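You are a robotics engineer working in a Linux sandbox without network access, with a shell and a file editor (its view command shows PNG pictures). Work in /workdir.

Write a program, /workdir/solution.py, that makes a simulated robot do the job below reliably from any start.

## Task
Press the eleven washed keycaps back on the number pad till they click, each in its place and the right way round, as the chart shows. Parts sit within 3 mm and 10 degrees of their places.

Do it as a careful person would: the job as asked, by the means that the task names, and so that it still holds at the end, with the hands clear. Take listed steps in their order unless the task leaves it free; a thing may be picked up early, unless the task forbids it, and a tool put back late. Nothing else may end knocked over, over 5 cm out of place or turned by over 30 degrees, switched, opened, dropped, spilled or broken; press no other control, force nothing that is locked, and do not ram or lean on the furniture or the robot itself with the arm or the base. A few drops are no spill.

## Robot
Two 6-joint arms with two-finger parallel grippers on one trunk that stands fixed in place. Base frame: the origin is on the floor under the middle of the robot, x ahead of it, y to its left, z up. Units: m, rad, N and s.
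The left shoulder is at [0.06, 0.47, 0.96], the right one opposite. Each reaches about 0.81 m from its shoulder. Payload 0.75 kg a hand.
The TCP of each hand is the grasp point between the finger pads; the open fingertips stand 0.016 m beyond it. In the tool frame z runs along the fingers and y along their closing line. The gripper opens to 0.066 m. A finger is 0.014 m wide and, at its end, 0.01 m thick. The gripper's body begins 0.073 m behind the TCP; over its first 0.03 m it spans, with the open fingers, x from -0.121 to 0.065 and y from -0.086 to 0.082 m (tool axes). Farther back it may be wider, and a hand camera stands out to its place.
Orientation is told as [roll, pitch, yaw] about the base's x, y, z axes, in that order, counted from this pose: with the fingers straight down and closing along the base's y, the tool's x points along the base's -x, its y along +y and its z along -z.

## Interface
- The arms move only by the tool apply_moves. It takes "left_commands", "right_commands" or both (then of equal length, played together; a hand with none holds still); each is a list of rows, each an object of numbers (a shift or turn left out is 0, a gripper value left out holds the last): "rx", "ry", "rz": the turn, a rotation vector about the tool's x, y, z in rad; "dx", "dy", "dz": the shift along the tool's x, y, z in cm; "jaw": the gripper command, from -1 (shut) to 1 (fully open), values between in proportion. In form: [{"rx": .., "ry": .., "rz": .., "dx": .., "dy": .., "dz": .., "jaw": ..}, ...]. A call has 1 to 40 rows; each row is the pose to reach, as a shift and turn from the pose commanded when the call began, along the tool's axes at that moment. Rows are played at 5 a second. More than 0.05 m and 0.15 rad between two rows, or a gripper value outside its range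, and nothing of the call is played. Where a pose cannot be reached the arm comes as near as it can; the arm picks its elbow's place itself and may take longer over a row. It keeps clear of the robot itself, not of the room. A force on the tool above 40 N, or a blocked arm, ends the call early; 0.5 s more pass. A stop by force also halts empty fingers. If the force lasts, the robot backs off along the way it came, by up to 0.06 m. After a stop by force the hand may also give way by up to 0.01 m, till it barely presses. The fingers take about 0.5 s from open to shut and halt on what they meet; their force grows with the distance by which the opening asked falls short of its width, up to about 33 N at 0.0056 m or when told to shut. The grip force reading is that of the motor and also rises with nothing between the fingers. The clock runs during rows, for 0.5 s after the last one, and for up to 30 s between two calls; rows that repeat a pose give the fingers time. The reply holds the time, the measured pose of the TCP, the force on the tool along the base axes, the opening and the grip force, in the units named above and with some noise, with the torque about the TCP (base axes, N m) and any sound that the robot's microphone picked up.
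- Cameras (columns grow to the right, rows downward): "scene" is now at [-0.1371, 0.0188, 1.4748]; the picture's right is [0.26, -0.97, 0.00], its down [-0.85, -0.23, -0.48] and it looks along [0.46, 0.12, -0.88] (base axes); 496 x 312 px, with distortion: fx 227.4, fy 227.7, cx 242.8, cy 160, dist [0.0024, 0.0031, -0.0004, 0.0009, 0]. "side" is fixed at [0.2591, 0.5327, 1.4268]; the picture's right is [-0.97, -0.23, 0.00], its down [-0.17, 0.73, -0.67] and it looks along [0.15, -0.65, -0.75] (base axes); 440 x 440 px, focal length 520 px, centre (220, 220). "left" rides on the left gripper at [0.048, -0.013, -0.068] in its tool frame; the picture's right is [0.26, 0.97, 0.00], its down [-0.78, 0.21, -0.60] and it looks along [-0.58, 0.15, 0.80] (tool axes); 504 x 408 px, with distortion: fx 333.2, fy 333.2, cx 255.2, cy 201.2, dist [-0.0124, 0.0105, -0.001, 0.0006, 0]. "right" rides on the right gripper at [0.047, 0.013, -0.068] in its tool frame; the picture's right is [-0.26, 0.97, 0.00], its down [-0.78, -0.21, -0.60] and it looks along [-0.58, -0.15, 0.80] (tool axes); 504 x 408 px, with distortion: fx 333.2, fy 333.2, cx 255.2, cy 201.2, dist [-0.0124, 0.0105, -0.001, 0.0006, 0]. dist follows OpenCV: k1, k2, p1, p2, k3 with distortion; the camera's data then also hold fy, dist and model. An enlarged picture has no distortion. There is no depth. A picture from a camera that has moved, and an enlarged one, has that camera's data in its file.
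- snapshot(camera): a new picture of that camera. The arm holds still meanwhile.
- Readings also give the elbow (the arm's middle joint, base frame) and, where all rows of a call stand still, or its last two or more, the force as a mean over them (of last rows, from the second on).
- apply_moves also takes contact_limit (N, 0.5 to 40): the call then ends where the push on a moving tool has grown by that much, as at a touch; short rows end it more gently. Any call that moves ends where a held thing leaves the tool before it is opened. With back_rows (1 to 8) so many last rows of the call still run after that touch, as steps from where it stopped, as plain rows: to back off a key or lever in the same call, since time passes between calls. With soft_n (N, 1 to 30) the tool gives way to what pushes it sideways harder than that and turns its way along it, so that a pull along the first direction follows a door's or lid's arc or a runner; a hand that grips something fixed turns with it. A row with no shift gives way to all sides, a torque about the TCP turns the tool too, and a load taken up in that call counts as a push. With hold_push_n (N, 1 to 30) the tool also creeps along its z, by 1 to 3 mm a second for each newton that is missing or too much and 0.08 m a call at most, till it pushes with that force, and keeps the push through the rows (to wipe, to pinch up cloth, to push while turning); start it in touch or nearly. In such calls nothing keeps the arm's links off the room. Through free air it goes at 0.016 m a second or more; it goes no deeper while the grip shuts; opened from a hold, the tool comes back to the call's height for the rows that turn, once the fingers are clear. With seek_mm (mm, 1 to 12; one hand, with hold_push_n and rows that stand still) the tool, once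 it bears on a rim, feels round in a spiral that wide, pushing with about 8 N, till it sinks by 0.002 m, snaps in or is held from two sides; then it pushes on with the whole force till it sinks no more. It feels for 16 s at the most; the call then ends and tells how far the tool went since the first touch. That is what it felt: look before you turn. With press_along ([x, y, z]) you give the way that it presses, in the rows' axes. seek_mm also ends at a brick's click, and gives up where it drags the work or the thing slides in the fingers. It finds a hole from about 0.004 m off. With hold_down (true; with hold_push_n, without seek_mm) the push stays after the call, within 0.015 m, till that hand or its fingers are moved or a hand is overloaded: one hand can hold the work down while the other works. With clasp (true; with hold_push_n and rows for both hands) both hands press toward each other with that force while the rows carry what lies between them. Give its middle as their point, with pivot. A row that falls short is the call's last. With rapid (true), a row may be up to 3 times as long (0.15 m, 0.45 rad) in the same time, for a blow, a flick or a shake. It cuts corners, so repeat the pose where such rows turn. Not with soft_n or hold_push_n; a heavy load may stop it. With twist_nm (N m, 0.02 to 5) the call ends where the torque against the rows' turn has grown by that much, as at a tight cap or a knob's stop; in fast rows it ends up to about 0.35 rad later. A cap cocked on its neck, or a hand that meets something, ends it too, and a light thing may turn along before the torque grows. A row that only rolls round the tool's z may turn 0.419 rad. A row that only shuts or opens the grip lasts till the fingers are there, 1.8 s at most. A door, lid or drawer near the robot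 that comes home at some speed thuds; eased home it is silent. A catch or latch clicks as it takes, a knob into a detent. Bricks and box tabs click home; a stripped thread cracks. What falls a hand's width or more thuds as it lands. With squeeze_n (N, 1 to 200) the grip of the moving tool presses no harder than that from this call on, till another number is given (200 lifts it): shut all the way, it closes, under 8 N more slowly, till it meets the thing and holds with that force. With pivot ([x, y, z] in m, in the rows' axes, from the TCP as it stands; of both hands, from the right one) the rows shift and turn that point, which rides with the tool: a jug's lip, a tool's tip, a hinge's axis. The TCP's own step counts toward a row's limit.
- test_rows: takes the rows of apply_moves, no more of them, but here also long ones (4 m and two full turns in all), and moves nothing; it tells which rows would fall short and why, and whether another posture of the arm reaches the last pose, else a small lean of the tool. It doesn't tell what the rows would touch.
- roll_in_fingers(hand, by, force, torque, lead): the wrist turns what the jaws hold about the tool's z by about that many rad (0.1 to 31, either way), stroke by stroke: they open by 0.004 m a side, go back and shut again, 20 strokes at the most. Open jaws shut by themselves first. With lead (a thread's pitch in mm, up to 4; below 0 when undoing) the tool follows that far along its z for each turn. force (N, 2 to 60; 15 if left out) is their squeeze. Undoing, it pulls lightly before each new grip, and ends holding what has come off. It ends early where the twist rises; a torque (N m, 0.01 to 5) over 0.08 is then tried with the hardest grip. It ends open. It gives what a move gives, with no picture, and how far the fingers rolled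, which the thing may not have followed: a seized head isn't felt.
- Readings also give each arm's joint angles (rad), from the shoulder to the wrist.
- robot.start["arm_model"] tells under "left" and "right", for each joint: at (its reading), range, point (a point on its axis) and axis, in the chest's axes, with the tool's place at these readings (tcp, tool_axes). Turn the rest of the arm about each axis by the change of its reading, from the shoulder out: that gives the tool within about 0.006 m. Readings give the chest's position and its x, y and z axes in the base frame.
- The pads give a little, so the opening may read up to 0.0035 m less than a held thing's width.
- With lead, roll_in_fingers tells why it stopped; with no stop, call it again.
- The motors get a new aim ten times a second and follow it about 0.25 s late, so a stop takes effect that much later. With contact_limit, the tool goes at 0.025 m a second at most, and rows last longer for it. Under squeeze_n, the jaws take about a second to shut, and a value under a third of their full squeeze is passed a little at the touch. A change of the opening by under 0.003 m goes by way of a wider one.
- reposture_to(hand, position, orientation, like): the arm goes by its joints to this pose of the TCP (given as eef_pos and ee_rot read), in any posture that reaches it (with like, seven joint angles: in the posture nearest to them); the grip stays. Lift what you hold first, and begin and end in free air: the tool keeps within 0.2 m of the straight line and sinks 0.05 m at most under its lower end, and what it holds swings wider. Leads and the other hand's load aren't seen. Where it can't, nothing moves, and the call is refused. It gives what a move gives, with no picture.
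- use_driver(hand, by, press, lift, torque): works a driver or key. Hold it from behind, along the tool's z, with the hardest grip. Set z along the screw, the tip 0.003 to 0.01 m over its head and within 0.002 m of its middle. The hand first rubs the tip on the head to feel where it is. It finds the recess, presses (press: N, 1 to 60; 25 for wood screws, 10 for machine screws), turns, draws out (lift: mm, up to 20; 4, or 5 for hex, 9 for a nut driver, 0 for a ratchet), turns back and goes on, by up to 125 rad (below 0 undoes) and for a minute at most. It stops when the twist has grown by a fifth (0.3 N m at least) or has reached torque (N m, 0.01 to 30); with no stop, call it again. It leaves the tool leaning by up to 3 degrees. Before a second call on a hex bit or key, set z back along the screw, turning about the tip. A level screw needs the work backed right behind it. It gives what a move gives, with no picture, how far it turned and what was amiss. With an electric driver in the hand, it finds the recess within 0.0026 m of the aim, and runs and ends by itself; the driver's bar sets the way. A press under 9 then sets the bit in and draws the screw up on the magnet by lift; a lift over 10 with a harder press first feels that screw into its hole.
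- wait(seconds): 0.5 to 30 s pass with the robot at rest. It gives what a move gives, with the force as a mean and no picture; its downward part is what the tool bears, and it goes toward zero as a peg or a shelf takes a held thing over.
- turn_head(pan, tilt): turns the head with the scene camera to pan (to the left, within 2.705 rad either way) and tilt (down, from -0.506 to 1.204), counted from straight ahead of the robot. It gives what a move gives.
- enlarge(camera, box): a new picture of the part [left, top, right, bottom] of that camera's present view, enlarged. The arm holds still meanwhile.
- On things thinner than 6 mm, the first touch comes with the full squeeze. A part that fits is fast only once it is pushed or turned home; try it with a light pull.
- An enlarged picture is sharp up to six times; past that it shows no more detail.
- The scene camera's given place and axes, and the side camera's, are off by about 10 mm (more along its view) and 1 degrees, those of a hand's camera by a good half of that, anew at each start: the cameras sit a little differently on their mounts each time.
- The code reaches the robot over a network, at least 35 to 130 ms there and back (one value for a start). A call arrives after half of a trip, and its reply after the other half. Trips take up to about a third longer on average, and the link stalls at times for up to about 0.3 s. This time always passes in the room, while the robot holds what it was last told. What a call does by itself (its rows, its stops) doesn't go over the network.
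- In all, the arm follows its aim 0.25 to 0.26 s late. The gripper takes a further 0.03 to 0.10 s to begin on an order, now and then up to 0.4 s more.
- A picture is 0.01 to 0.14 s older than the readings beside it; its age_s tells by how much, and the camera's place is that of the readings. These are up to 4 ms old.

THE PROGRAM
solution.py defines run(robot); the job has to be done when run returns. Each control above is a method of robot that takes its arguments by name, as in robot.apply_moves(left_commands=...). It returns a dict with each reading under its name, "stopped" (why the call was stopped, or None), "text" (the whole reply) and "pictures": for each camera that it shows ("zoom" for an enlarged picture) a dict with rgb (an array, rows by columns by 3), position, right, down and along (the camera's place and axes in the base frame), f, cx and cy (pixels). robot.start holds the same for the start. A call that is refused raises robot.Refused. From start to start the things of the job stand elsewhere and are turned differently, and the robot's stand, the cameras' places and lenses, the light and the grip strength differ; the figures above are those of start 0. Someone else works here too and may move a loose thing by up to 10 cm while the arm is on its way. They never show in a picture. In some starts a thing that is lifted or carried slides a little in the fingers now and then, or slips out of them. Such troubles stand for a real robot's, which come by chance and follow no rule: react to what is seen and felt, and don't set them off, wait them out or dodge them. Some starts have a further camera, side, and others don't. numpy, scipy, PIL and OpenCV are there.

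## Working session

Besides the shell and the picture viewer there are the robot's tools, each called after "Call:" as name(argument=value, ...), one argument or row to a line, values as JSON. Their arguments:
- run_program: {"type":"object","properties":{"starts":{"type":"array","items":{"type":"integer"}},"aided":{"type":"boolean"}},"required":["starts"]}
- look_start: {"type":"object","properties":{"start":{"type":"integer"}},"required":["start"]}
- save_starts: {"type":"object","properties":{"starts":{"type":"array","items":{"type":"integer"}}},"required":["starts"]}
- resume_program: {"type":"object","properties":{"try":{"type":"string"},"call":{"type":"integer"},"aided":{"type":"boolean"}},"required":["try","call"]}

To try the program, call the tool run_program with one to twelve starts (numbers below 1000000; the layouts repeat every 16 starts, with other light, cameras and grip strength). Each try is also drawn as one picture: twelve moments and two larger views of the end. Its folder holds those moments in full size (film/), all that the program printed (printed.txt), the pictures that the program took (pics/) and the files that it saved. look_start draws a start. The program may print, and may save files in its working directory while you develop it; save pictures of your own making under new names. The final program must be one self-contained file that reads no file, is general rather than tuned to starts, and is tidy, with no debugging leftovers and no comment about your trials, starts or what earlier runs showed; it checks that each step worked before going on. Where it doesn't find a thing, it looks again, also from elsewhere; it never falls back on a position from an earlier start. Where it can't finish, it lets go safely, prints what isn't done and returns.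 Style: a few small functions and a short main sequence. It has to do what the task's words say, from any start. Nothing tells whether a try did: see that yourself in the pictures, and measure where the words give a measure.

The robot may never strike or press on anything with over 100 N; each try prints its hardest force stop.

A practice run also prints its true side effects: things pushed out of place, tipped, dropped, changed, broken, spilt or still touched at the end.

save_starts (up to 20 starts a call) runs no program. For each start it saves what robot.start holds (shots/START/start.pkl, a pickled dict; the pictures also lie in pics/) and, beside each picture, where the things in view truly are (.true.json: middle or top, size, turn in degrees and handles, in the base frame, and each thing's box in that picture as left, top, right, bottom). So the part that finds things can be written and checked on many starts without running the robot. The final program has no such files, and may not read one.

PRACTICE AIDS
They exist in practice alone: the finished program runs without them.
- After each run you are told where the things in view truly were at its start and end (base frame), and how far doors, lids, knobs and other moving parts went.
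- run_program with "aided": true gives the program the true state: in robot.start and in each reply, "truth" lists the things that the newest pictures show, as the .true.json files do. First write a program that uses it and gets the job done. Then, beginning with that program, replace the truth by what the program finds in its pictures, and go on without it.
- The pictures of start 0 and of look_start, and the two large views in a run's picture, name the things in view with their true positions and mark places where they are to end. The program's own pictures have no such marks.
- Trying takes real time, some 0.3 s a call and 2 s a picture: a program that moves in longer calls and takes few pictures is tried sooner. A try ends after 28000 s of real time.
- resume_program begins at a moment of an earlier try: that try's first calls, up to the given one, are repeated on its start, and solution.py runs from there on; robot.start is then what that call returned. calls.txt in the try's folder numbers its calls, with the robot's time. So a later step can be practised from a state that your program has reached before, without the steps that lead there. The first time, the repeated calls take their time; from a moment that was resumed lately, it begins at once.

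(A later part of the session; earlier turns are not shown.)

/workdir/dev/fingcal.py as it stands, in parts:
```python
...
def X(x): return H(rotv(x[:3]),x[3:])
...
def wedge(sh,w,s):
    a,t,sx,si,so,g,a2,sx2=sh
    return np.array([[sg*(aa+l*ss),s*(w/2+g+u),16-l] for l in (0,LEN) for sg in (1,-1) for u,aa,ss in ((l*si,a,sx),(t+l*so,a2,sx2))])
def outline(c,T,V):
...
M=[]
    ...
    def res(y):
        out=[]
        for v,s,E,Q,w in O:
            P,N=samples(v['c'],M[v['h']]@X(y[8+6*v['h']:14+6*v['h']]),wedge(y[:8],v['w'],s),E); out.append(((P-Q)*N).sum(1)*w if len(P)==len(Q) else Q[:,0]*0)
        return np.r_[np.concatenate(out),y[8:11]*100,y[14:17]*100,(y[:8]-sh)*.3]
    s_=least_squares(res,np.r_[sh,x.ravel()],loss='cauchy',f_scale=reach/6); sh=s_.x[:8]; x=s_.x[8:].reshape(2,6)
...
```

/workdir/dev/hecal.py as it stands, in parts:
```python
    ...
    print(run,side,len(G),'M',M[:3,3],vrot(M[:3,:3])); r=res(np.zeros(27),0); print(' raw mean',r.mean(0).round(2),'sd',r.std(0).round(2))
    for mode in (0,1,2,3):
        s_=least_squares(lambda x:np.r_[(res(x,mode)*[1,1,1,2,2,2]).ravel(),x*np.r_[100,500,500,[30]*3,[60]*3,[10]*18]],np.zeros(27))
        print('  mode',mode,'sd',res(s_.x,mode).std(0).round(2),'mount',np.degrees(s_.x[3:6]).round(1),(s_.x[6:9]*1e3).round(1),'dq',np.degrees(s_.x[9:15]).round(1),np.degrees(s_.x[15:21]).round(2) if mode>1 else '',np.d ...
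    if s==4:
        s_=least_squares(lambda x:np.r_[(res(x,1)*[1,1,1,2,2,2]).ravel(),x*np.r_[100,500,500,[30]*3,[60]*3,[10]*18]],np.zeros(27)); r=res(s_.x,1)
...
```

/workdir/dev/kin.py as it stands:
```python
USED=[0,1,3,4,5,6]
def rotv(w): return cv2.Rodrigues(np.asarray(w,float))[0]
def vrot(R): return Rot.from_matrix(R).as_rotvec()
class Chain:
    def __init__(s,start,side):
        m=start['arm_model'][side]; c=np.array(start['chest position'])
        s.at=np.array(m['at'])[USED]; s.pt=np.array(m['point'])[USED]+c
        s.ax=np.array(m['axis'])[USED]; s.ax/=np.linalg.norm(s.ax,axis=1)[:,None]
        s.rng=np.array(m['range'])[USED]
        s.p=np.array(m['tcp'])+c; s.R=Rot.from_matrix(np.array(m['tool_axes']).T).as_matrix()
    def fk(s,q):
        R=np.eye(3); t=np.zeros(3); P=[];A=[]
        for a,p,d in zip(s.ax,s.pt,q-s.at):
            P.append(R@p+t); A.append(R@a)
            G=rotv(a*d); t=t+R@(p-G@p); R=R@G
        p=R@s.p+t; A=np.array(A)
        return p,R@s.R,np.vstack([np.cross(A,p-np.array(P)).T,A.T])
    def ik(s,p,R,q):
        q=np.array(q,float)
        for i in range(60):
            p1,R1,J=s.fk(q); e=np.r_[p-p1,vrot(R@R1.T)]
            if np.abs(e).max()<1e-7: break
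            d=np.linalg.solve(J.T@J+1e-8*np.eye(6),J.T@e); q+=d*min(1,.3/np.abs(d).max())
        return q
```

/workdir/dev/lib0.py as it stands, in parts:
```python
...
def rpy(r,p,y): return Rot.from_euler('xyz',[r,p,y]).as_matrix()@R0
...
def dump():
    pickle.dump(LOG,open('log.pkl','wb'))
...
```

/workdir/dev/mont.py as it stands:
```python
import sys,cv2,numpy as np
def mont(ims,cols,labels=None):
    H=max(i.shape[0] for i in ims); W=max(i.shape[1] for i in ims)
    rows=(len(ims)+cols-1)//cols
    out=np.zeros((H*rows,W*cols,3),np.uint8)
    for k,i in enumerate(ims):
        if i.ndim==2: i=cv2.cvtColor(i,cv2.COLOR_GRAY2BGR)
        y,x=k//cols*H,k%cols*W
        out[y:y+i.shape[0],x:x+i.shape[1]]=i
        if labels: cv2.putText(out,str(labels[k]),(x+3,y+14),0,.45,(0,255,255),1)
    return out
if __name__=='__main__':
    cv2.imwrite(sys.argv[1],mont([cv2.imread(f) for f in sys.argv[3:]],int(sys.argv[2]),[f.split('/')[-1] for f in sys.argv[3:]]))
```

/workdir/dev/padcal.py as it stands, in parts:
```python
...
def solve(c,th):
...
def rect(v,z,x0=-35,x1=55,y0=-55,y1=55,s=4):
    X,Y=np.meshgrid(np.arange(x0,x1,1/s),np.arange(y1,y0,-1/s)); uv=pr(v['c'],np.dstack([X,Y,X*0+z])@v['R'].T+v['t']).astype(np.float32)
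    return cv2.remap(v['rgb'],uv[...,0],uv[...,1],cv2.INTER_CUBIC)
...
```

View /workdir/out/m.png

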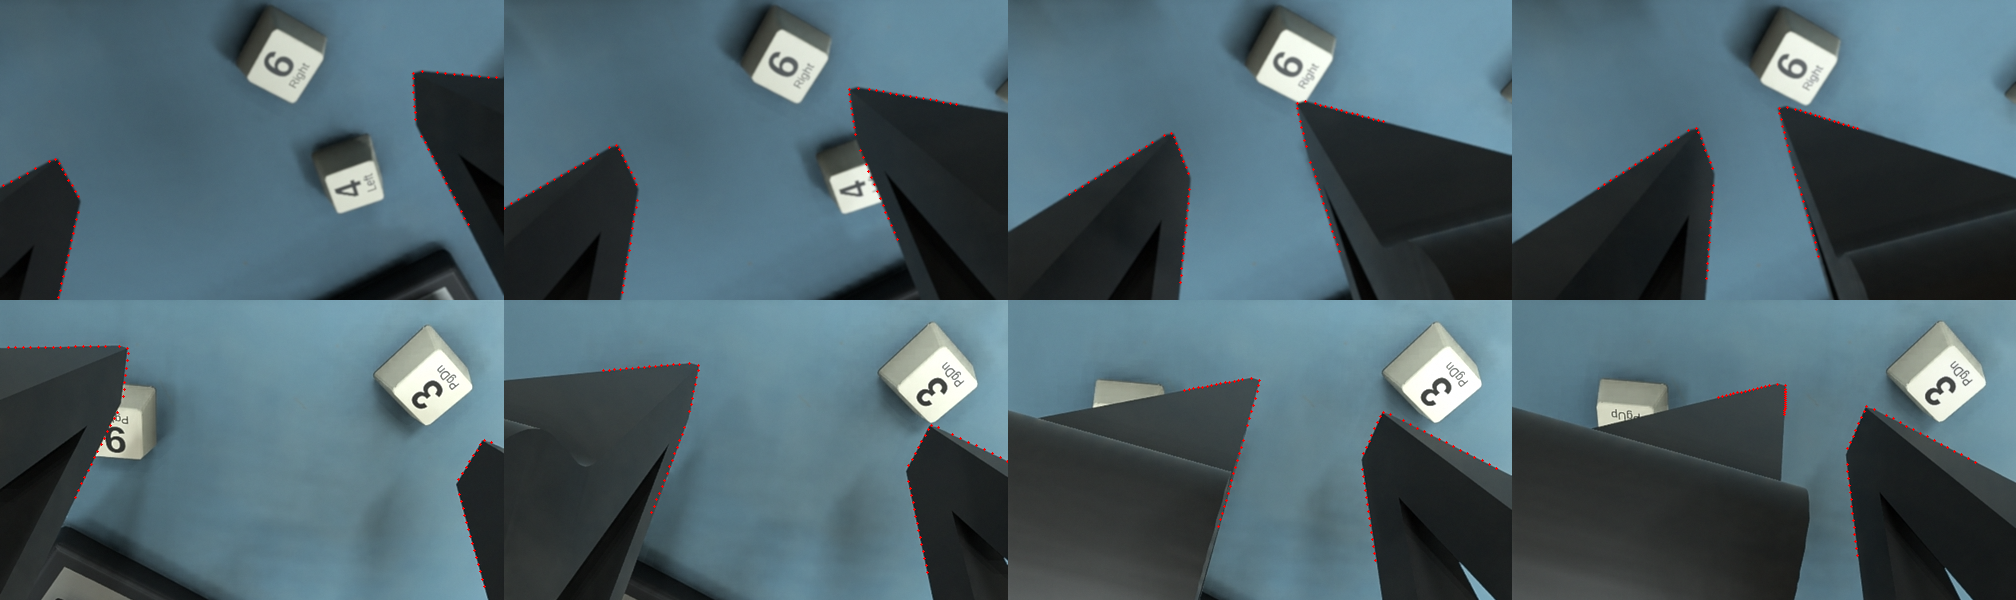

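```bash
cd /workdir; python3 - <<'E'
s=open('dev/hecal.py').read()
s=s.replace("for mode in (0,1,2,3):","for mode in (1,):").replace("if s==4:","if 0:").replace("'mount',np.degrees(s_.x[3:6]).round(1),(s_.x[6:9]*1e3).round(1)","'tool offs',(lambda T:(np.degrees(vrot(T[:3,:3])).round(2),(T[:3,3]*1e3).round(1)))(M@np.linalg.inv(X(s_.x[3:9]))@np.linalg.inv(M))")
exec(s)
E
sed -e 's|a,t,sx,si,so,g,a2,sx2=sh|a,t,sx,si,so,g,a2,sx2=sh; a2=a; sk=sh[6]-6|; s|sg\*(aa+l\*ss),|sg*(aa+l*ss)+l*sk,|; s|y\[8:11\]\*100,y\[14:17\]\*100|y[8:11]*[100,1000,100],y[14:17]*[100,1000,100]|; s|loss=.cauchy.|loss="soft_l1"|' dev/fingcal.py > /tmp/f.py; python3 /tmp/f.py | tail -3
python3 - <<'E'
import pickle,numpy as np
exec(open('dev/lib0.py').read()); exec(open('dev/kin.py').read())
for s in range(0,16,2):
    st=pickle.load(open(f'shots/{s}/start.pkl','rb'))
    for h in ('left',):
        c=st['pictures'][h]; R=rpy(*st[h+'_ee_rot']); C=Chain(st,h)
        print(s,(R.T@(np.array(c['position'])-st[h+'_eef_pos'])*1e3).round(1),(R.T@c['along']).round(3),(R.T@c['right']).round(3),((C.p-st[h+'_eef_pos'])*1e3).round(1),np.degrees(vrot(C.R@R.T)).round(2), (C.at-np.array(st[h+'_joint angles'])[USED]).round(4))
E
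```

```text
008_start9 right 17 M [ 0.0473  0.0122 -0.0677] [-0.4488 -0.5833  1.7593]
 raw mean [ 3.65  0.04 -3.59 -1.01 -2.62 -2.8 ] sd [2.41 1.21 1.2  0.37 0.57 0.49]
  mode 1 sd [0.12 0.12 0.33 0.2  0.15 0.07] tool offs (array([-0.34, -0.05,  0.44]), array([ 0.3, -1.7,  2.3])) dq [-1.3 -0.2  0.2  2.9  0.6 -3.8]  
008_start9 left 18 M [ 0.0463 -0.012  -0.068 ] [-0.544  -0.4197  1.2643]
 raw mean [ 1.07  0.42 -2.73 -0.37 -1.04 -0.1 ] sd [8.69 5.49 0.61 0.23 0.34 0.1 ]
  mode 1 sd [0.17 0.11 0.3  0.2  0.22 0.06] tool offs (array([-0.35, -0.07, -0.13]), array([6. , 8.7, 3.5])) dq [-0.4  0.2 -0.2  0.6  0.8 -0.3]  
008_start4 right 18 M [ 0.0469  0.0128 -0.0675] [-0.4471 -0.5836  1.7574]
 raw mean [ 5.71 -4.06 -1.28 -2.14 -2.64 -0.81] sd [5.68 3.56 2.12 0.52 0.34 0.49]
  mode 1 sd [1.03 1.47 0.89 0.24 0.19 0.14] tool offs (array([0.09, 0.45, 0.26]), array([-0.9, -6.4, -2.9])) dq [-1.3 -0.5  0.3  3.5  0.1 -1.8]  
008_start4 left 18 M [ 0.0475 -0.0106 -0.068 ] [-0.5421 -0.419   1.2624]
 raw mean [ 0.86 -9.58 -1.31 -1.13 -1.95  0.2 ] sd [4.78 3.8  1.66 0.41 0.24 0.19]
  mode 1 sd [0.53 0.76 0.64 0.35 0.21 0.07] tool offs (array([ 0.06, -0.06, -0.1 ]), array([-6.5, -3. ,  2.5])) dq [-1.   0.5 -0.9  1.   2.4 -1.3]  
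4 0.247 [5.035 1.712 0.316 0.102 0.436 0.066 5.965 0.24 ] [-0.22 -0.    0.13 -0.94 -0.   -0.23] [ 3.53 -1.79  2.32  8.08  9.11  3.65]
3 0.213 [5.037 1.683 0.311 0.1   0.439 0.061 5.965 0.239] [-0.2  -0.    0.15 -0.85 -0.   -0.19] [ 3.55 -1.78  2.28  8.1   9.13  3.62]
3 0.197 [5.032 1.683 0.281 0.097 0.441 0.06  5.937 0.266] [-0.2  -0.    0.15 -0.7  -0.   -0.1 ] [ 3.57 -1.77  2.25  8.13  9.17  3.56]
0 [ 45.7 -12.3 -68.2] [-0.577  0.153  0.803] [ 0.255  0.967 -0.002] [ 0.3 -0.1  0.1] [ 0.05  0.01 -0.01] [-0.0007  0.0012  0.0012  0.0005  0.0002  0.0004]
2 [ 46.9 -10.5 -67.8] [-0.578  0.153  0.802] [ 0.256  0.967 -0.   ] [-0.1  0.2 -0.3] [ 0.01 -0.01  0.01] [-0.0008 -0.0001  0.     -0.0008 -0.0007 -0.0003]
4 [ 47.2 -11.  -68.1] [-0.576  0.152  0.803] [0.257 0.966 0.001] [ 0.2 -0.4  0.1] [ 0.05  0.03 -0.02] [-0.001  -0.001  -0.0005  0.0001 -0.0007  0.0001]
6 [ 48.3 -11.1 -67.8] [-0.578  0.152  0.802] [0.255 0.967 0.   ] [ 0.  -0.1  0.1] [-0.03  0.   -0.03] [-0.0006 -0.001   0.0006 -0.0005  0.0008 -0.0002]
8 [ 49.3 -11.4 -68.2] [-0.578  0.153  0.802] [0.257 0.966 0.001] [-0.2 -0.3  0.1] [-0.02 -0.06  0.01] [0.0004 0.0001 0.     0.0004 0.0008 0.0008]
10 [ 48.6 -13.9 -68. ] [-0.576  0.152  0.803] [0.256 0.967 0.001] [0.2 0.  0.1] [-0.01 -0.   -0.02] [-0.0011  0.0008  0.0006 -0.0011  0.0006  0.0007]
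12 [ 49.  -12.9 -68.1] [-0.576  0.152  0.803] [0.256 0.967 0.001] [0.2 0.1 0. ] [-0.02 -0.01 -0.01] [0.0011 0.0006 0.001  0.0007 0.0002 0.001 ]
14 [ 47.7 -14.  -68. ] [-0.576  0.154  0.803] [ 0.257  0.966 -0.   ] [0.1 0.1 0. ] [ 0.04 -0.    0.01] [ 0.001   0.0007 -0.0007  0.     -0.0001  0.0002]
```

```bash
cd /workdir; python3 - <<'E'
import pickle,sys,cv2,numpy as np
sys.path.insert(0,'dev'); from mont import mont
import padcal
L=pickle.load(open('out/leg.pkl','rb'))
print({k:len(v) for k,v in L.items()})
a=mont([cv2.resize(v[0],None,fx=.6,fy=.6,interpolation=cv2.INTER_AREA) for v in L.values()],4)
V=pickle.load(open('out/padcal.pkl','rb')); G=[v for v in V if v['n']>=10 and v['rms']<.5]
S=np.array([padcal.rect(v,9,-40,60,-55,55,6) for v in G]); b=np.median(S,0).astype(np.uint8)[...,::-1]
g=max(G,key=lambda v:v['c']['f']/np.linalg.norm(v['t']))
cv2.imwrite('out/m.png',mont([a,b,g['rgb'][...,::-1]],3))
print(sorted(round(v['c']['f']/np.linalg.norm(v['t']),1) for v in G))
E
```

```text
{'seven': 1, 'six': 1, 'four': 7, 'two': 1, 'five': 1, 'zero': 1, 'nine': 1, 'eight': 1, 'one': 1, 'point': 1, 'three': 1}
[np.float64(1.4), np.float64(1.5), np.float64(1.5), np.float64(1.5), np.float64(1.5), np.float64(1.5), np.float64(1.5), np.float64(1.5), np.float64(1.5), np.float64(1.5), np.float64(1.5), np.float64(1.5), np.float64(1.6), np.float64(1.6), np.float64(1.6), np.float64(1.6), np.float64(1.6), np.float64(1.6), np.float64(1.6), np.float64(1.6), np.float64(1.6), np.float64(1.6), np.float64(1.6), np.float64(1.6), np.float64(1.7), np.float64(1.7), np.float64(1.7), np.float64(1.7), np.float64(1.7), np.float64(1.7), np.float64(1.8), np.float64(1.8), np.float64(1.8), np.float64(1.8), np.float64(1.8), np.float64(1.8), np.float64(1.8), np.float64(1.8), np.float64(1.8), np.float64(1.8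), np.float64(1.8), np.float64(1.8), np.float64(1.9), np.float64(1.9), np.float64(1.9), np.float64(1.9), np.float64(1.9), np.float64(1.9), np.float64(2.0), np.float64(2.0), np.float64(2.0), np.float64(2.0), np.float64(2.0), np.float64(2.0), np.float64(2.0), np.float64(2.0), np.float64(2.0), np.float64(2.0), np.float64(2.0), np.float64(2.0), np.float64(2.0), np.float64(2.0), np.float64(2.0), np.float64(2.0), np.float64(2.1), np.float64(2.1), np.float64(2.1), np.float64(2.1), np.float64(2.1), np.float64(2.1), np.float64(2.2), np.float64(2.2), np.float64(2.2), np.float64(2.6), np.float64(2.6), np.float64(2.6), np.float64(3.2), np.float64(5.2)]
```

View /workdir/out/m.png

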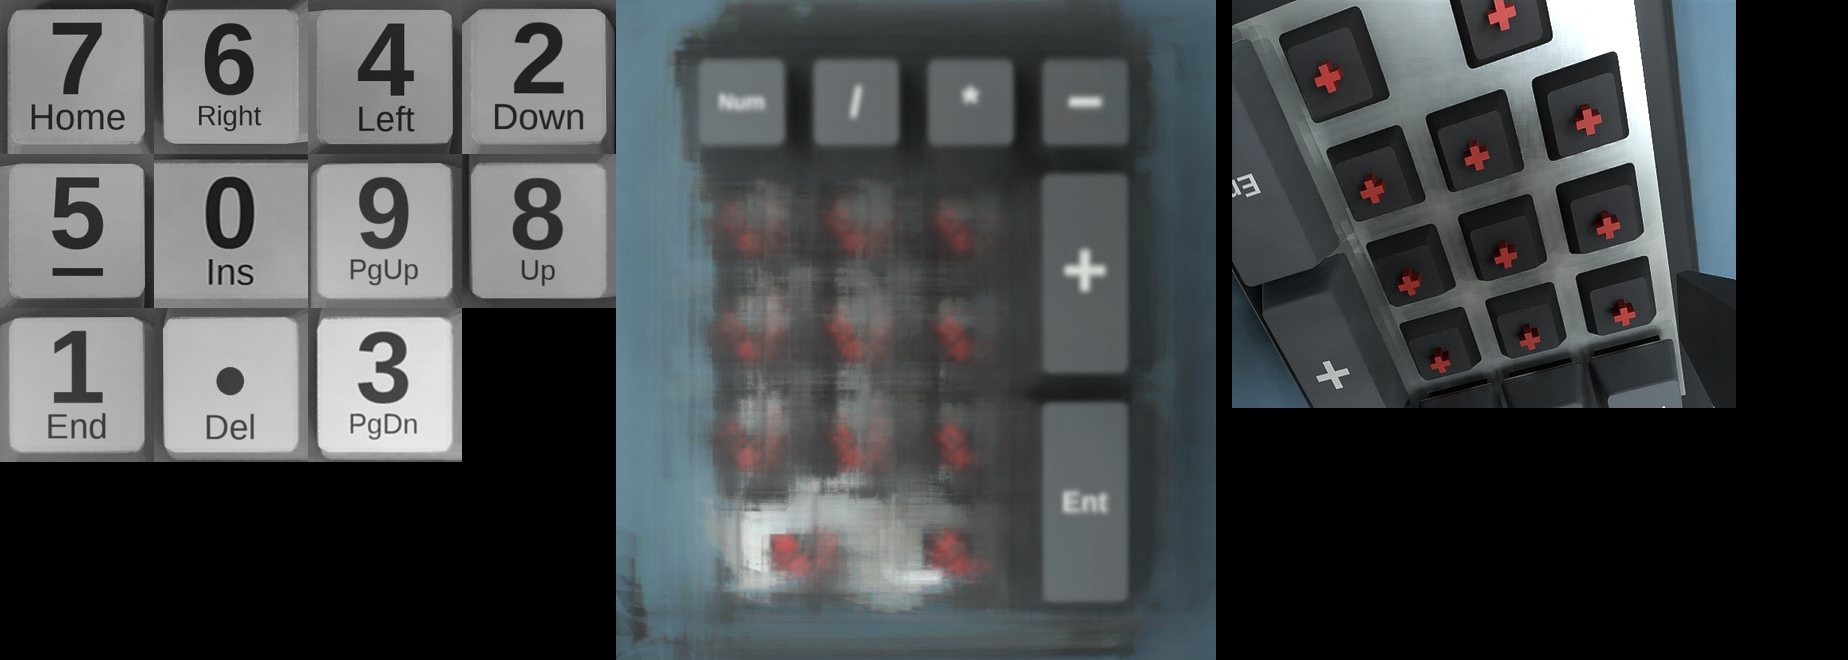

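```bash
mkdir -p /workdir/src; cd /workdir; cat > dev/mkleg.py <<'E'
# out/ink.pkl (name -> 168x168 ink in 0..1, 12 px/mm, y up) -> src/15_legends.py
import pickle,base64,io,textwrap,numpy as np
from PIL import Image
ink=pickle.load(open('out/ink.pkl','rb'))
names=['7','8','9','4','5','6','1','2','3','0','.','Num','/','*','-','+','Ent']
b=io.BytesIO(); Image.fromarray(np.vstack([ink[n]>.5 for n in names])).save(b,'PNG',optimize=True)
t='\n'.join(textwrap.wrap(base64.b64encode(b.getvalue()).decode(),100))
open('src/15_legends.py','w').write('# What is printed on the keys: a one-bit PNG with one 14 mm tile a key, in the order of SEATS.\nLEGEND_SHEET = """\n'+t+'\n"""\n\n\n')
print(len(t))
E
python3 - <<'E'
import pickle,sys,cv2,numpy as np
sys.path.insert(0,'dev'); from mont import mont
import padcal
L=pickle.load(open('out/leg.pkl','rb')); ink={}
N=dict(zip('zero one two three four five six seven eight nine point'.split(),'0123456789.'))
for k,v in L.items():
    g=cv2.resize(v[0][16:240,16:240].astype(np.float32),(168,168),interpolation=cv2.INTER_AREA); c=g[10:-10,10:-10]
    bg=cv2.blur(cv2.morphologyEx(g,cv2.MORPH_CLOSE,np.ones((45,45))),(9,9)); bg=bg*np.median(c/bg[10:-10,10:-10])
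    a=1-g/bg; a/=np.percentile(a[10:-10,10:-10],97); a[:9]=0;a[-9:]=0;a[:,:12]=0;a[:,-12:]=0; ink[N[k]]=np.clip(a,0,1)
V=pickle.load(open('out/padcal.pkl','rb')); G=[v for v in V if v['n']>=10 and v['rms']<.5]
for n,(x,y) in {'Num':(-1,2),'/':(0,2),'*':(1,2),'-':(2,2),'+':(2,.5),'Ent':(2,-1.5)}.items():
    x*=19.05;y*=19.05; r=7-1/24
    S=np.array([padcal.rect(v,9,x-r,x+7,y-7,y+r,12)[...,1].astype(np.float32) for v in G]); S=(S-S.mean((1,2),keepdims=True))/(S[:,20:-20,20:-20].std((1,2),keepdims=True)+1e-3)
    g=np.median(S,0); g=g+1.2*(g-cv2.GaussianBlur(g,(0,0),4)); a=g-np.median(g); a/=a[20:-20,20:-20].max()*.85; a[:20]=0;a[-20:]=0;a[:,:20]=0;a[:,-20:]=0; ink[n]=np.clip(a,0,1)
pickle.dump(ink,open('out/ink.pkl','wb')); print({k:v.shape for k,v in ink.items()})
cv2.imwrite('out/m.png',mont([((v>.5)*255).astype(np.uint8) for v in ink.values()],9))
E
python3 dev/mkleg.py
```

```text
{'7': (168, 168), '6': (168, 168), '4': (168, 168), '2': (168, 168), '5': (168, 168), '0': (168, 168), '9': (168, 168), '8': (168, 168), '1': (168, 168), '.': (168, 168), '3': (168, 168), 'Num': (168, 168), '/': (168, 168), '*': (168, 168), '-': (168, 168), '+': (168, 168), 'Ent': (168, 168)}
6536
```

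View /workdir/out/m.png

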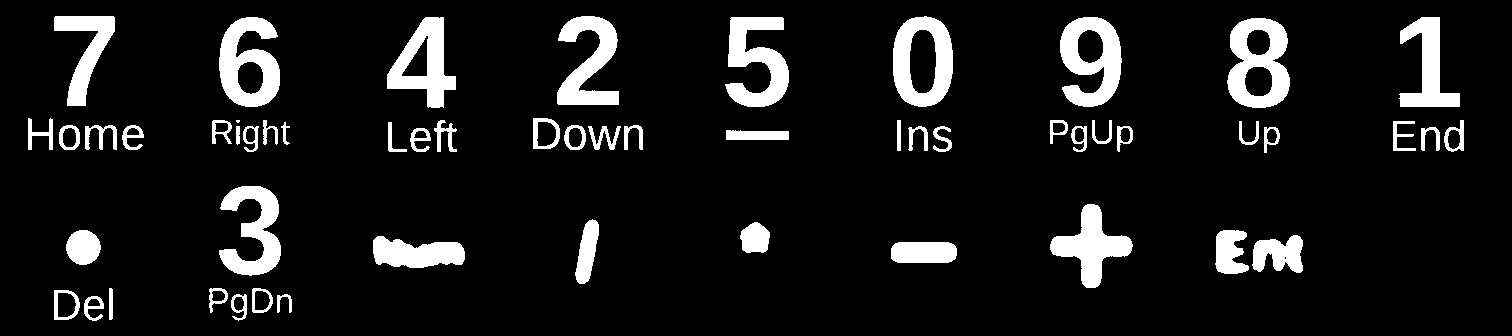

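```bash
cd /workdir; cat > src/10_head.py <<'E'
"""Press the eleven keycaps back onto the number pad.

Lengths are in mm. A pose is a 4x4 matrix. A cap's frame lies in the middle of its top face and the
pad's frame over key 5 at the height of the key tops, both with y toward the top of the legends and
z up. A hand's frame lies between its fingertips, with the tool's axes.
"""
import base64

import cv2
import numpy as np
from numpy.linalg import inv, norm
from scipy.spatial.transform import Rotation

PITCH = 19.05
SEATS = {name: np.array([x * PITCH, y * PITCH, 0.]) for name, (x, y) in {
    '7': (-1, 1), '8': (0, 1), '9': (1, 1), '4': (-1, 0), '5': (0, 0), '6': (1, 0),
    '1': (-1, -1), '2': (0, -1), '3': (1, -1), '0': (-.5, -2), '.': (1, -2),
    'Num': (-1, 2), '/': (0, 2), '*': (1, 2), '-': (2, 2), '+': (2, .5), 'Ent': (2, -1.5)}.items()}
CAPS, FIXED = list(SEATS)[:11], list(SEATS)[11:]
CAP_HEIGHT, PAD_HEIGHT = 11.5, 29.
STEM_MIDDLE = np.array([0., 0., -9.])
OPEN = 66.

E
cat > src/20_geometry.py <<'E'
# ---------------------------------------------------------------- geometry

def frame(turn=np.eye(3), place=(0., 0., 0.)):
    pose = np.eye(4)
    pose[:3, :3], pose[:3, 3] = turn, place
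    return pose


def twist(x):
    """The pose with the rotation vector x[:3] and the shift x[3:]."""
    return frame(cv2.Rodrigues(np.array(x[:3], float))[0], x[3:])


def untwist(pose):
    return np.r_[Rotation.from_matrix(pose[:3, :3]).as_rotvec(), pose[:3, 3]]


def shift(x, y, z):
    return frame(place=(x, y, z))


def level(place, yaw):
    return twist(np.r_[0, 0, yaw, place])


def yaw_of(pose):
    return np.arctan2(pose[1, 0], pose[0, 0])


def carry(pose, points):
    return np.asarray(points) @ pose[:3, :3].T + pose[:3, 3]


def spread(turn, place):
    """The covariance of a pose that is off by about that many degrees and mm."""
    return np.diag(np.r_[np.radians(np.ones(3) * turn), np.ones(3) * place] ** 2)


def adjoint(pose):
    """Carries a small twist from the frame `pose` over to the frame in which `pose` is given."""
    turn = pose[:3, :3]
    return np.block([[turn, np.zeros((3, 3))], [np.cross(pose[:3, 3], turn.T).T, turn]])


def half_size(name):
    """Half the width and depth of a key at its foot."""
    return np.array([9 + PITCH / 2 * (name == '0'), 9 + PITCH / 2 * (name in ('+', 'Ent'))])


def cap_corners(name):
    foot = half_size(name)
    return np.array([[sx * (foot[0] - taper), sy * (foot[1] - taper), z] for sx in (-1, 1)
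                     for sy in (-1, 1) for taper, z in ((1.95, 0), (0, -CAP_HEIGHT))])


def finger_corners(width, side, length):
    """The wedge that ends a finger: four corners at its tip, then four that far up."""
    return np.array([[edge * (5.03 + .275 * up) - .06 * up, side * (width / 2 + out), -up]
                     for up in (0, length) for edge in (1, -1)
                     for out in (.06 + .097 * up, 1.76 + .44 * up)])


E
cat > src/30_vision.py <<'E'
# ---------------------------------------------------------------- pictures

def blur(image, sigma):
    return cv2.GaussianBlur(image, (0, 0), sigma)


def disc(size):
    return cv2.getStructuringElement(cv2.MORPH_ELLIPSE, (int(size) | 1,) * 2)


def read_legends():
    sheet = cv2.imdecode(np.frombuffer(base64.b64decode(LEGEND_SHEET), np.uint8), 0)
    return {name: np.float32(tile[::-1] > 0) for name, tile in zip(SEATS, np.split(sheet, len(SEATS)))}


INK = read_legends()


def legend(name, count):
    """A key's legend on count x count samples over 14 mm, with y growing with the row."""
    return cv2.resize(INK[name], (count, count), interpolation=cv2.INTER_AREA)


def grid(middle, half, count):
    """count x count points that cover a level square."""
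    steps = (np.arange(count) + .5) * 2 * half / count - half
    x, y = np.meshgrid(steps, steps)
    return np.dstack([x, y, 0 * x]) + middle


class View:
    """One picture without distortion. Its methods take a thing's pose in the camera's frame."""

    def __init__(self, picture):
        rgb = picture['rgb'].astype(np.float32)
        self.gray = rgb.mean(2)
        self.red = (rgb[..., 0] - rgb[..., 1:].mean(2)) / (rgb.sum(2) + 40)
        self.clear = np.ones_like(self.gray)
        self.focal, self.centre = picture['f'], np.array([picture['cx'], picture['cy']])
        self.read = camera_pose(picture)

    def pixels(self, pose, points):
        points = carry(pose, points)
        return self.centre + self.focal * points[..., :2] / np.maximum(points[..., 2:], 1)

    def sample(self, image, pixels):
        pixels = pixels.astype(np.float32)
        return cv2.remap(image, pixels[..., 0], pixels[..., 1], cv2.INTER_LINEAR)

    def hide(self, pose, corners):
        """Marks what a convex body covers."""
        hull = cv2.convexHull(np.int32(self.pixels(pose, corners).clip(-3e4, 3e4)))
        cv2.fillConvexPoly(self.clear, hull, 0)

    def flat(self, image, pose, points):
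        """The image at a grid of points, and where these are in plain sight."""
        pixels = self.pixels(pose, points)
        return self.sample(image, pixels), self.sample(self.clear, pixels) > .99


def camera_pose(picture):
    axes = np.array([picture[axis] for axis in ('right', 'down', 'along')]).T
    return frame(Rotation.from_matrix(axes).as_matrix(), 1000 * np.array(picture['position']))


def slides(pose, points):
    """How far points seem to move within their level plane for each part of a small twist."""
    ray = points - inv(pose)[:3, 3]
    moves = np.concatenate([np.cross(np.eye(3), points[:, None]), np.eye(3) + 0 * points[:, None]], 1)
    return (moves[..., :2] - moves[..., 2:] * (ray[:, None, :2] / ray[:, None, 2:])).transpose(0, 2, 1)


def legend_terms(view, pose, name, middle, soft):
    """Compares a legend with the picture: (Jacobian, residual, likeness), or None if it is hidden."""
    count = 28 if soft > .45 else 70
    step = 14 / count
    points = grid(middle, 7, count)
    fine, clear = view.flat(view.gray, pose, grid(middle, 7, 140))
    patch = cv2.resize(fine, (count, count), interpolation=cv2.INTER_AREA)
    clear = cv2.resize(np.float32(clear), (count, count), interpolation=cv2.INTER_AREA) > .99
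    clear &= np.abs(points - middle).max(2) < 6.5
    pixel = norm(carry(pose, middle)) / view.focal
    ink = blur(legend(name, count), .7 * pixel / step + .1)
    if (ink * clear).sum() < .45 * ink.sum():
        return None
    weight = blur(np.float32(clear), soft / step) + 1e-6
    patch, ink = (blur(image * clear, soft / step) / weight for image in (patch, ink))
    slope = np.dstack(np.gradient(ink, step)[::-1])[clear]
    patch, ink, points = patch[clear], ink[clear], points[clear]
    shading = np.c_[np.ones(len(ink)), (points - middle)[:, :2]]
    jacobian = -np.einsum('ni,nij->nj', slope, slides(pose, points))
    columns = np.c_[patch if name in FIXED else -patch, ink, jacobian]
    columns -= shading @ np.linalg.lstsq(shading, columns, rcond=None)[0]
    patch, ink, jacobian = columns[:, 0], columns[:, 1], columns[:, 2:]
    likeness = patch @ ink / (norm(patch) * norm(ink) + 1e-9)
    if likeness < .3:
        return None
    residual = patch * (ink @ ink) / (patch @ ink) - ink
    trust = 1 / (1 + (residual / (3 * np.median(np.abs(residual)) + .15)) ** 2)
    gain = np.sqrt(trust) * step / (.08 + .25 * pixel + 1.5 * (1 - likeness))
    return jacobian * gain[:, None], residual * gain, likeness


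def stem_terms(view, pose, name, covered, soft):
    """Compares the middle of a bare red stem with the picture, as legend_terms does."""
    middle = SEATS[name] + STEM_MIDDLE
    ray = inv(pose)[:3, 3] - middle
    path = middle + np.outer(np.linspace(-1, 9, 11), ray / ray[2])
    for key in covered:
        if (np.abs(path - SEATS[key])[:, :2] < half_size(key) + 2.5 - .17 * np.arange(11)[:, None]).all(1).any():
            return None
    points = grid(middle, 8, 64)
    patch, clear = view.flat(view.red, pose, points)
    count, labels, stats, _ = cv2.connectedComponentsWithStats(np.uint8(blur(patch, 1) > .1))
    if count < 2:
        return None
    blob = labels == 1 + stats[1:, 4].argmax()
    rim = cv2.dilate(np.uint8(blob), disc(5)) > 0
    if not 7 < blob.sum() / 16 < 20 + 25 * norm(ray[:2]) / ray[2] or not clear[rim].all():
        return None
    sigma = .12 + .25 * norm(ray) / view.focal + soft / 4
    offset = (points[blob].mean(0) - middle)[:2]
    return slides(pose, middle[None])[0] / sigma, offset / sigma, 1 - norm(offset) / (4 + 8 * soft)


def fit_pose(marks, guess, doubt, start=None):
    """Refines a pose on the marks that marks(pose, soft) reports.

    Gives the pose, its covariance and the likeness of each mark that was seen.
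    """
    prior = inv(doubt)
    pose = guess if start is None else start
    for soft, least in zip((1., .8, .6, .5, .3, .2, .2, .2), (.3, .4, .5, .6, .6, .65, .7, .7)):
        terms = {name: term for name, term in marks(pose, soft).items() if term and term[2] > least}
        known = prior + sum(jacobian.T @ jacobian for jacobian, _, _ in terms.values())
        pull = sum(jacobian.T @ residual for jacobian, residual, _ in terms.values())
        pose = pose @ twist(np.linalg.solve(known, pull - prior @ untwist(inv(guess) @ pose)))
    return pose, inv(known), {name: term[2] for name, term in terms.items()}


def fit_cap(view, name, guess, doubt, start=None):
    pose, doubt, seen = fit_pose(
        lambda pose, soft: {name: legend_terms(view, pose, name, np.zeros(3), soft)}, guess, doubt, start)
    return pose, doubt, seen.get(name, 0.)


def fit_pad(view, seated, guess, doubt, start=None):
    covered = FIXED + list(seated)
    return fit_pose(lambda pose, soft: {
        name: legend_terms(view, pose, name, SEATS[name], soft) if name in covered
        else stem_terms(view, pose, name, covered, soft) for name in SEATS}, guess, doubt, start)


def dark_marks(patch, size):
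    """How much darker each point is than its surroundings, for strokes under `size` samples wide."""
    ground = cv2.morphologyEx(patch, cv2.MORPH_CLOSE, disc(size))
    return (ground - patch) / (ground + 30)


def peak(scores):
    row, column = np.unravel_index(scores.argmax(), scores.shape)
    return scores[row, column], row, column


def search_caps(view, pose, reach, names, yaws, step):
    """Looks for legends in the plane of `pose`: (likeness, name, pose) for each place, best first."""
    size = round(14 / step)
    margin = size // 6
    count = 2 * round(reach / step) + size + 2 * margin
    step = 14 / size
    points = grid(np.zeros(3), count * step / 2, count)
    shrink = step * view.focal / norm(pose[:3, 3])
    patch, clear = view.flat(blur(view.gray, .4 * shrink), pose, points)
    marks = dark_marks(patch, 4 / step) * cv2.erode(np.uint8(clear), disc(3))
    marks += np.float32(np.indices(marks.shape).sum(0) % 2) * .04
    trials, scores = [], []
    for name in names:
        tile = np.pad(blur(legend(name, size), .6), margin)
        for yaw in yaws:
            turn = cv2.getRotationMatrix2D(((len(tile) - 1) / 2,) * 2, -np.degrees(yaw), 1)
            score = cv2.matchTemplate(marks, cv2.warpAffine(tile, turn, tile.shape), cv2.TM_CCOEFF_NORMED)
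            trials.append((name, yaw))
            scores.append(score.astype(np.float16))
    scores = np.array(scores)
    best, found = scores.max(0).astype(np.float32), []
    while best.max() > .5:
        score, row, column = peak(best)
        name, yaw = trials[scores[:, row, column].argmax()]
        place = points[row, column] + np.array([1, 1, 0]) * (len(tile) - 1) * step / 2
        found.append((score, name, pose @ level(place, yaw)))
        cv2.circle(best, (int(column), int(row)), round(12 / step), 0, -1)
    return found


def search_pad(view, pose, reach, seated, yaws):
    """Looks for the pad's stems and legends around `pose`: (marks that agree, pose)."""
    count, rim = 2 * round(reach), 60
    points = grid(np.zeros(3), count / 2 + rim, count + 2 * rim)
    shrink = .4 * view.focal / norm(pose[:3, 3]) + .01
    red, clear = view.flat(blur(view.red, shrink), pose, points + STEM_MIDDLE)
    stems = blur(np.clip((red - blur(red, 5)) / .08, 0, 1) * clear, 1.3)
    gray, clear = view.flat(blur(view.gray, shrink), pose, points)
    clear = cv2.erode(np.uint8(clear), disc(5))
    ground = cv2.morphologyEx(gray, cv2.MORPH_OPEN, disc(5))
    light = blur(np.clip((gray - ground) / (gray + 10) / .3, 0, 1) * clear, 1.5) * .7
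    dark = blur(np.clip(dark_marks(gray, 5) / .3, 0, 1) * clear, 2.)
    best = 0, pose
    for yaw in yaws:
        total = np.zeros((count, count), np.float32)
        for name, seat in SEATS.items():
            x, y, _ = np.round(carry(level(np.zeros(3), yaw), seat)).astype(int) + rim
            total += (light if name in FIXED else dark if name in seated else stems)[y:y + count, x:x + count]
        score, row, column = peak(total)
        if score > best[0]:
            best = score, pose @ level(points[row + rim, column + rim], yaw)
    return best


def finger_outline(view, pose, width, edges=None):
    """Points on the outline of both fingertips, their outward normals and the edges they lie on."""
    corners = view.pixels(pose, np.vstack([finger_corners(width, side, 22) for side in (1, -1)]))
    if edges is None:
        hulls = [first + cv2.convexHull(np.float32(corners[first:first + 8]), returnPoints=False).ravel()
                 for first in (0, 8)]
        edges = np.array([(a, b, part) for hull in hulls for a, b in zip(hull, np.roll(hull, -1))
                          if min(a % 8, b % 8) < 4 and a // 2 != b // 2 for part in np.linspace(.1, .9, 9)])
    first, last = corners[edges[:, 0].astype(int)], corners[edges[:, 1].astype(int)]
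    along = (last - first) / norm(last - first, axis=1)[:, None]
    return first + edges[:, 2:] * (last - first), along[:, ::-1] * (1, -1), edges


def fit_fingers(views, guess):
    """The hand's pose in its camera's frame, from (view, opening) pairs that show the dark fingers."""
    def contrast(pose, reach):
        total = 0
        for view, width in views:
            points, normals, _ = finger_outline(view, pose, width)
            outer, inner = view.sample(view.gray, np.stack([points + reach * normals, points - reach * normals]))
            total += np.clip((outer - inner) / (outer + inner + 20), -.25, .25).mean()
        return total / len(views)

    pose = guess
    for step, span in ((3, 5), (1, 2)):
        steps = step * (np.indices((2 * span + 1,) * 3).reshape(3, -1).T - span)
        pose = max((pose @ shift(*offset) for offset in steps), key=lambda trial: contrast(trial, 3 * step))
    prior = inv(spread(.4, 10))
    for reach in (6, 4, 3, 2, 2):
        known, pull = prior.copy(), -prior @ untwist(inv(guess) @ pose)
        for view, width in views:
            points, normals, edges = finger_outline(view, pose, width)
            offsets = np.arange(-reach, reach + .1, .25)
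            rise = np.gradient(view.sample(blur(view.gray, .7), points[:, None] + normals[:, None] * offsets[:, None]), axis=1)
            top = np.maximum(rise - .6 * rise.max(1, keepdims=True), 0) + 1e-9
            residual = top @ offsets / top.sum(1)
            weight = np.clip(rise.max(1) - 1, 0, 1) / (1 + (4 * residual / reach) ** 2) / .6 ** 2
            jacobian = np.stack([((finger_outline(view, pose @ twist(nudge), width, edges)[0] - points) * normals).sum(1)
                                 for nudge in 1e-4 * np.eye(6)], 1) / 1e-4
            known += jacobian.T @ (jacobian * weight[:, None])
            pull += jacobian.T @ (residual * weight)
        pose = pose @ twist(np.linalg.solve(known, pull))
    return pose, contrast(pose, 2)


E
cat > dev/t_vis.py <<'E'
import pickle,sys,time,glob
for f in sorted(glob.glob('src/[123]*.py')): exec(open(f).read())
np.set_printoptions(precision=2,suppress=True,linewidth=200)
N=dict(zip('zero one two three four five six seven eight nine point'.split(),'0123456789.'))
def truth(r,n): return [t for t in r['truth'] if t['name'].startswith(n)][0]
R0=np.diag([-1.,1,-1])
st=pickle.load(open('shots/9/start.pkl','rb'))
D={'left':[],'right':[]}
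for k,t,cam,r in pickle.load(open('runs/009_start9/log.pkl','rb')):
    if k=='state': w=r[cam+'_width']*1e3
    if t=='finger' and w>30: D[cam].append((View(r['pictures']['zoom']),w))
for s in D:
    tool=frame(Rotation.from_euler('xyz',st[s+'_ee_rot']).as_matrix()@R0,1e3*np.array(st[s+'_eef_pos'])); g=inv(camera_pose(st['pictures'][s]))@tool@shift(2.7,0,16)
    for V in (D[s],D[s][:1],D[s][1:]):
        t=time.time(); p,c=fit_fingers(V,g); x=untwist(inv(g)@p); print(s,np.degrees(x[:3]),x[3:],round(c,2),round(time.time()-t,1))
for run in ['007_start0','008_start9']:
    for kind,tag,cam,r in pickle.load(open(f'runs/{run}/log.pkl','rb')):
        if kind!='zoom' or tag.startswith('pad'): continue
        v=View(r['pictures']['zoom']); th=truth(r,tag); g=inv(v.read)@level(np.array(th['centre'])*[1e3,1e3,0]+[0,0,751.5],0)
        t=time.time(); F=search_caps(v,g,25,CAPS,np.radians(np.arange(0,360,10)),.45)
        if not F: print(tag,'none'); continue
        p,C,l=fit_cap(v,F[0][1],g,spread([3,3,1e3],[30,30,10]),F[0][2]); W=v.read@p
        print(tag,[(round(float(f[0]),2),f[1]) for f in F],round(l,3),'yaw',round(np.degrees(yaw_of(W))-th['yaw'],1),'up',np.degrees(W[:2,2]),W[:3,3]-np.array(th['centre'])*1e3-[0,0,5.5],'sd',np.sqrt(np.diag(C))*[57,57,57,1,1,1],round(time.time()-t,2))
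for i,(kind,tag,cam,r) in enumerate(pickle.load(open('runs/008_start4/log.pkl','rb'))):
    if kind!='zoom' or not tag.startswith('pad') or i%3: continue
    v=View(r['pictures']['zoom']); th=truth(r,'number'); g=inv(v.read)@level(np.array(th['centre'])*[1e3,1e3,0]+[0,0,769],0)
    t=time.time(); sc,p0=search_pad(v,g,50,[],np.radians(np.arange(0,360,3))); p,C,l=fit_pad(v,[],g,spread([3,3,1e3],[30,30,10]),p0); W=v.read@p
    print(cam,round(float(sc),1),len(l),round(min(l.values(),default=0),2),'yaw',round(np.degrees(yaw_of(W))-th['yaw'],1),'up',np.degrees(W[:2,2]),W[:3,3],'sd',np.sqrt(np.diag(C))*[57,57,57,1,1,1],round(time.time()-t,2))
E
python3 dev/t_vis.py
```

```text
left [-0.22  0.48  0.18] [5.38 9.17 3.33] 0.21 1.2
left [-0.21  0.41  0.19] [5.4  9.15 3.19] 0.2 0.5
left [-0.32  0.43  0.18] [5.22 9.26 3.77] 0.22 0.6
right [-0.15  0.4   0.17] [ 0.76 -1.91  2.31] 0.23 1.3
right [-0.25  0.26  0.14] [ 0.71 -1.93  2.38] 0.21 0.5
right [-0.26  0.35  0.1 ] [ 0.86 -1.88  2.04] 0.25 0.6
seven [(0.69, '7')] 0.998 yaw -0.6 up [ 1.06 -0.44] [2.99 2.91 6.4 ] sd [1.81 2.19 0.36 0.1  0.22 0.97] 0.54
six [(0.86, '6')] 0.998 yaw 0.2 up [-0.56  0.16] [3.43 3.06 5.17] sd [2.31 2.34 0.62 0.18 0.16 1.02] 0.31
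four [(0.83, '4')] 0.998 yaw -0.1 up [-0.59  0.33] [3.3  3.46 6.23] sd [2.37 2.54 0.45 0.15 0.18 1.08] 0.31
two [(0.84, '2')] 0.999 yaw 0.6 up [-0.   -0.37] [3.16 3.04 5.52] sd [1.62 1.97 0.3  0.02 0.21 0.82] 0.41
five [(0.86, '5')] 0.999 yaw -0.1 up [-0.06 -0.62] [2.34 2.52 7.05] sd [2.34 2.47 0.59 0.12 0.16 1.02] 0.35
zero [(0.91, '0'), (0.55, '1'), (0.51, '1')] 0.998 yaw -0.5 up [ 0.87 -0.41] [3.74 3.41 4.26] sd [1.42 0.91 1.48 1.15 0.09 1.23] 0.31
four [(0.9, '4')] 0.998 yaw 0.1 up [ 0.45 -1.02] [-1.22 -2.84  6.49] sd [1.23 1.19 0.66 0.5  0.62 1.15] 0.3
four [(0.88, '4'), (0.58, '1')] 0.998 yaw -0.2 up [-0.06 -0.23] [3.1  0.17 5.96] sd [1.23 1.24 0.77 0.56 0.2  0.9 ] 0.34
four [(0.88, '4')] 0.999 yaw -0.0 up [ 0.99 -0.13] [0.35 5.28 7.27] sd [1.09 1.15 0.42 0.22 0.72 1.09] 0.38
four [(0.86, '4'), (0.62, '1')] 0.999 yaw 0.2 up [ 1.64 -0.89] [-4.16  5.15  6.63] sd [1.19 1.07 0.83 0.55 0.11 0.8 ] 0.4
four [(0.85, '4'), (0.57, '1')] 0.999 yaw -1.1 up [-0.37 -0.36] [ 4.32 -1.92  8.49] sd [0.32 0.35 0.5  0.86 1.18 0.57] 0.38
four [(0.91, '4'), (0.56, '1')] 0.999 yaw 0.0 up [ 1.25 -0.31] [-4.15 -1.52  6.23] sd [0.32 0.29 0.81 1.16 0.76 0.49] 0.37
nine [(0.85, '9')] 0.999 yaw 0.7 up [-0.15  0.5 ] [-5.89 -5.92 -0.02] sd [2.46 2.65 0.4  0.02 0.15 0.96] 0.51
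eight [(0.88, '8')] 0.999 yaw 1.6 up [0.77 0.2 ] [-5.43 -6.55  0.26] sd [2.57 2.58 0.59 0.13 0.12 0.99] 0.36
three [(0.79, '3'), (0.63, '1'), (0.55, '.')] 0.986 yaw 1.4 up [-0.2  -0.05] [-4.39 -7.18 -0.86] sd [2.92 2.92 1.7  0.4  0.12 2.25] 0.31
one [(0.79, '1')] 0.999 yaw 0.9 up [-0.18  0.85] [-4.86 -5.57 -0.37] sd [2.48 2.68 0.35 0.04 0.16 1.03] 0.35
point [(0.78, '.')] 0.999 yaw 0.4 up [ 0.62 -0.39] [-4.59 -5.27 -0.26] sd [2.86 2.77 0.81 0.25 0.04 1.41] 0.47
three [(0.76, '3')] 0.998 yaw -0.5 up [-0.17  1.9 ] [ 0.78  8.64 -1.81] sd [2.65 2.63 0.65 0.16 0.06 0.98] 0.42
right 10.6 17 0.97 yaw -1.4 up [-2.31  2.7 ] [388.46  24.88 765.98] sd [0.3  0.22 0.06 0.04 0.05 0.25] 0.55
```

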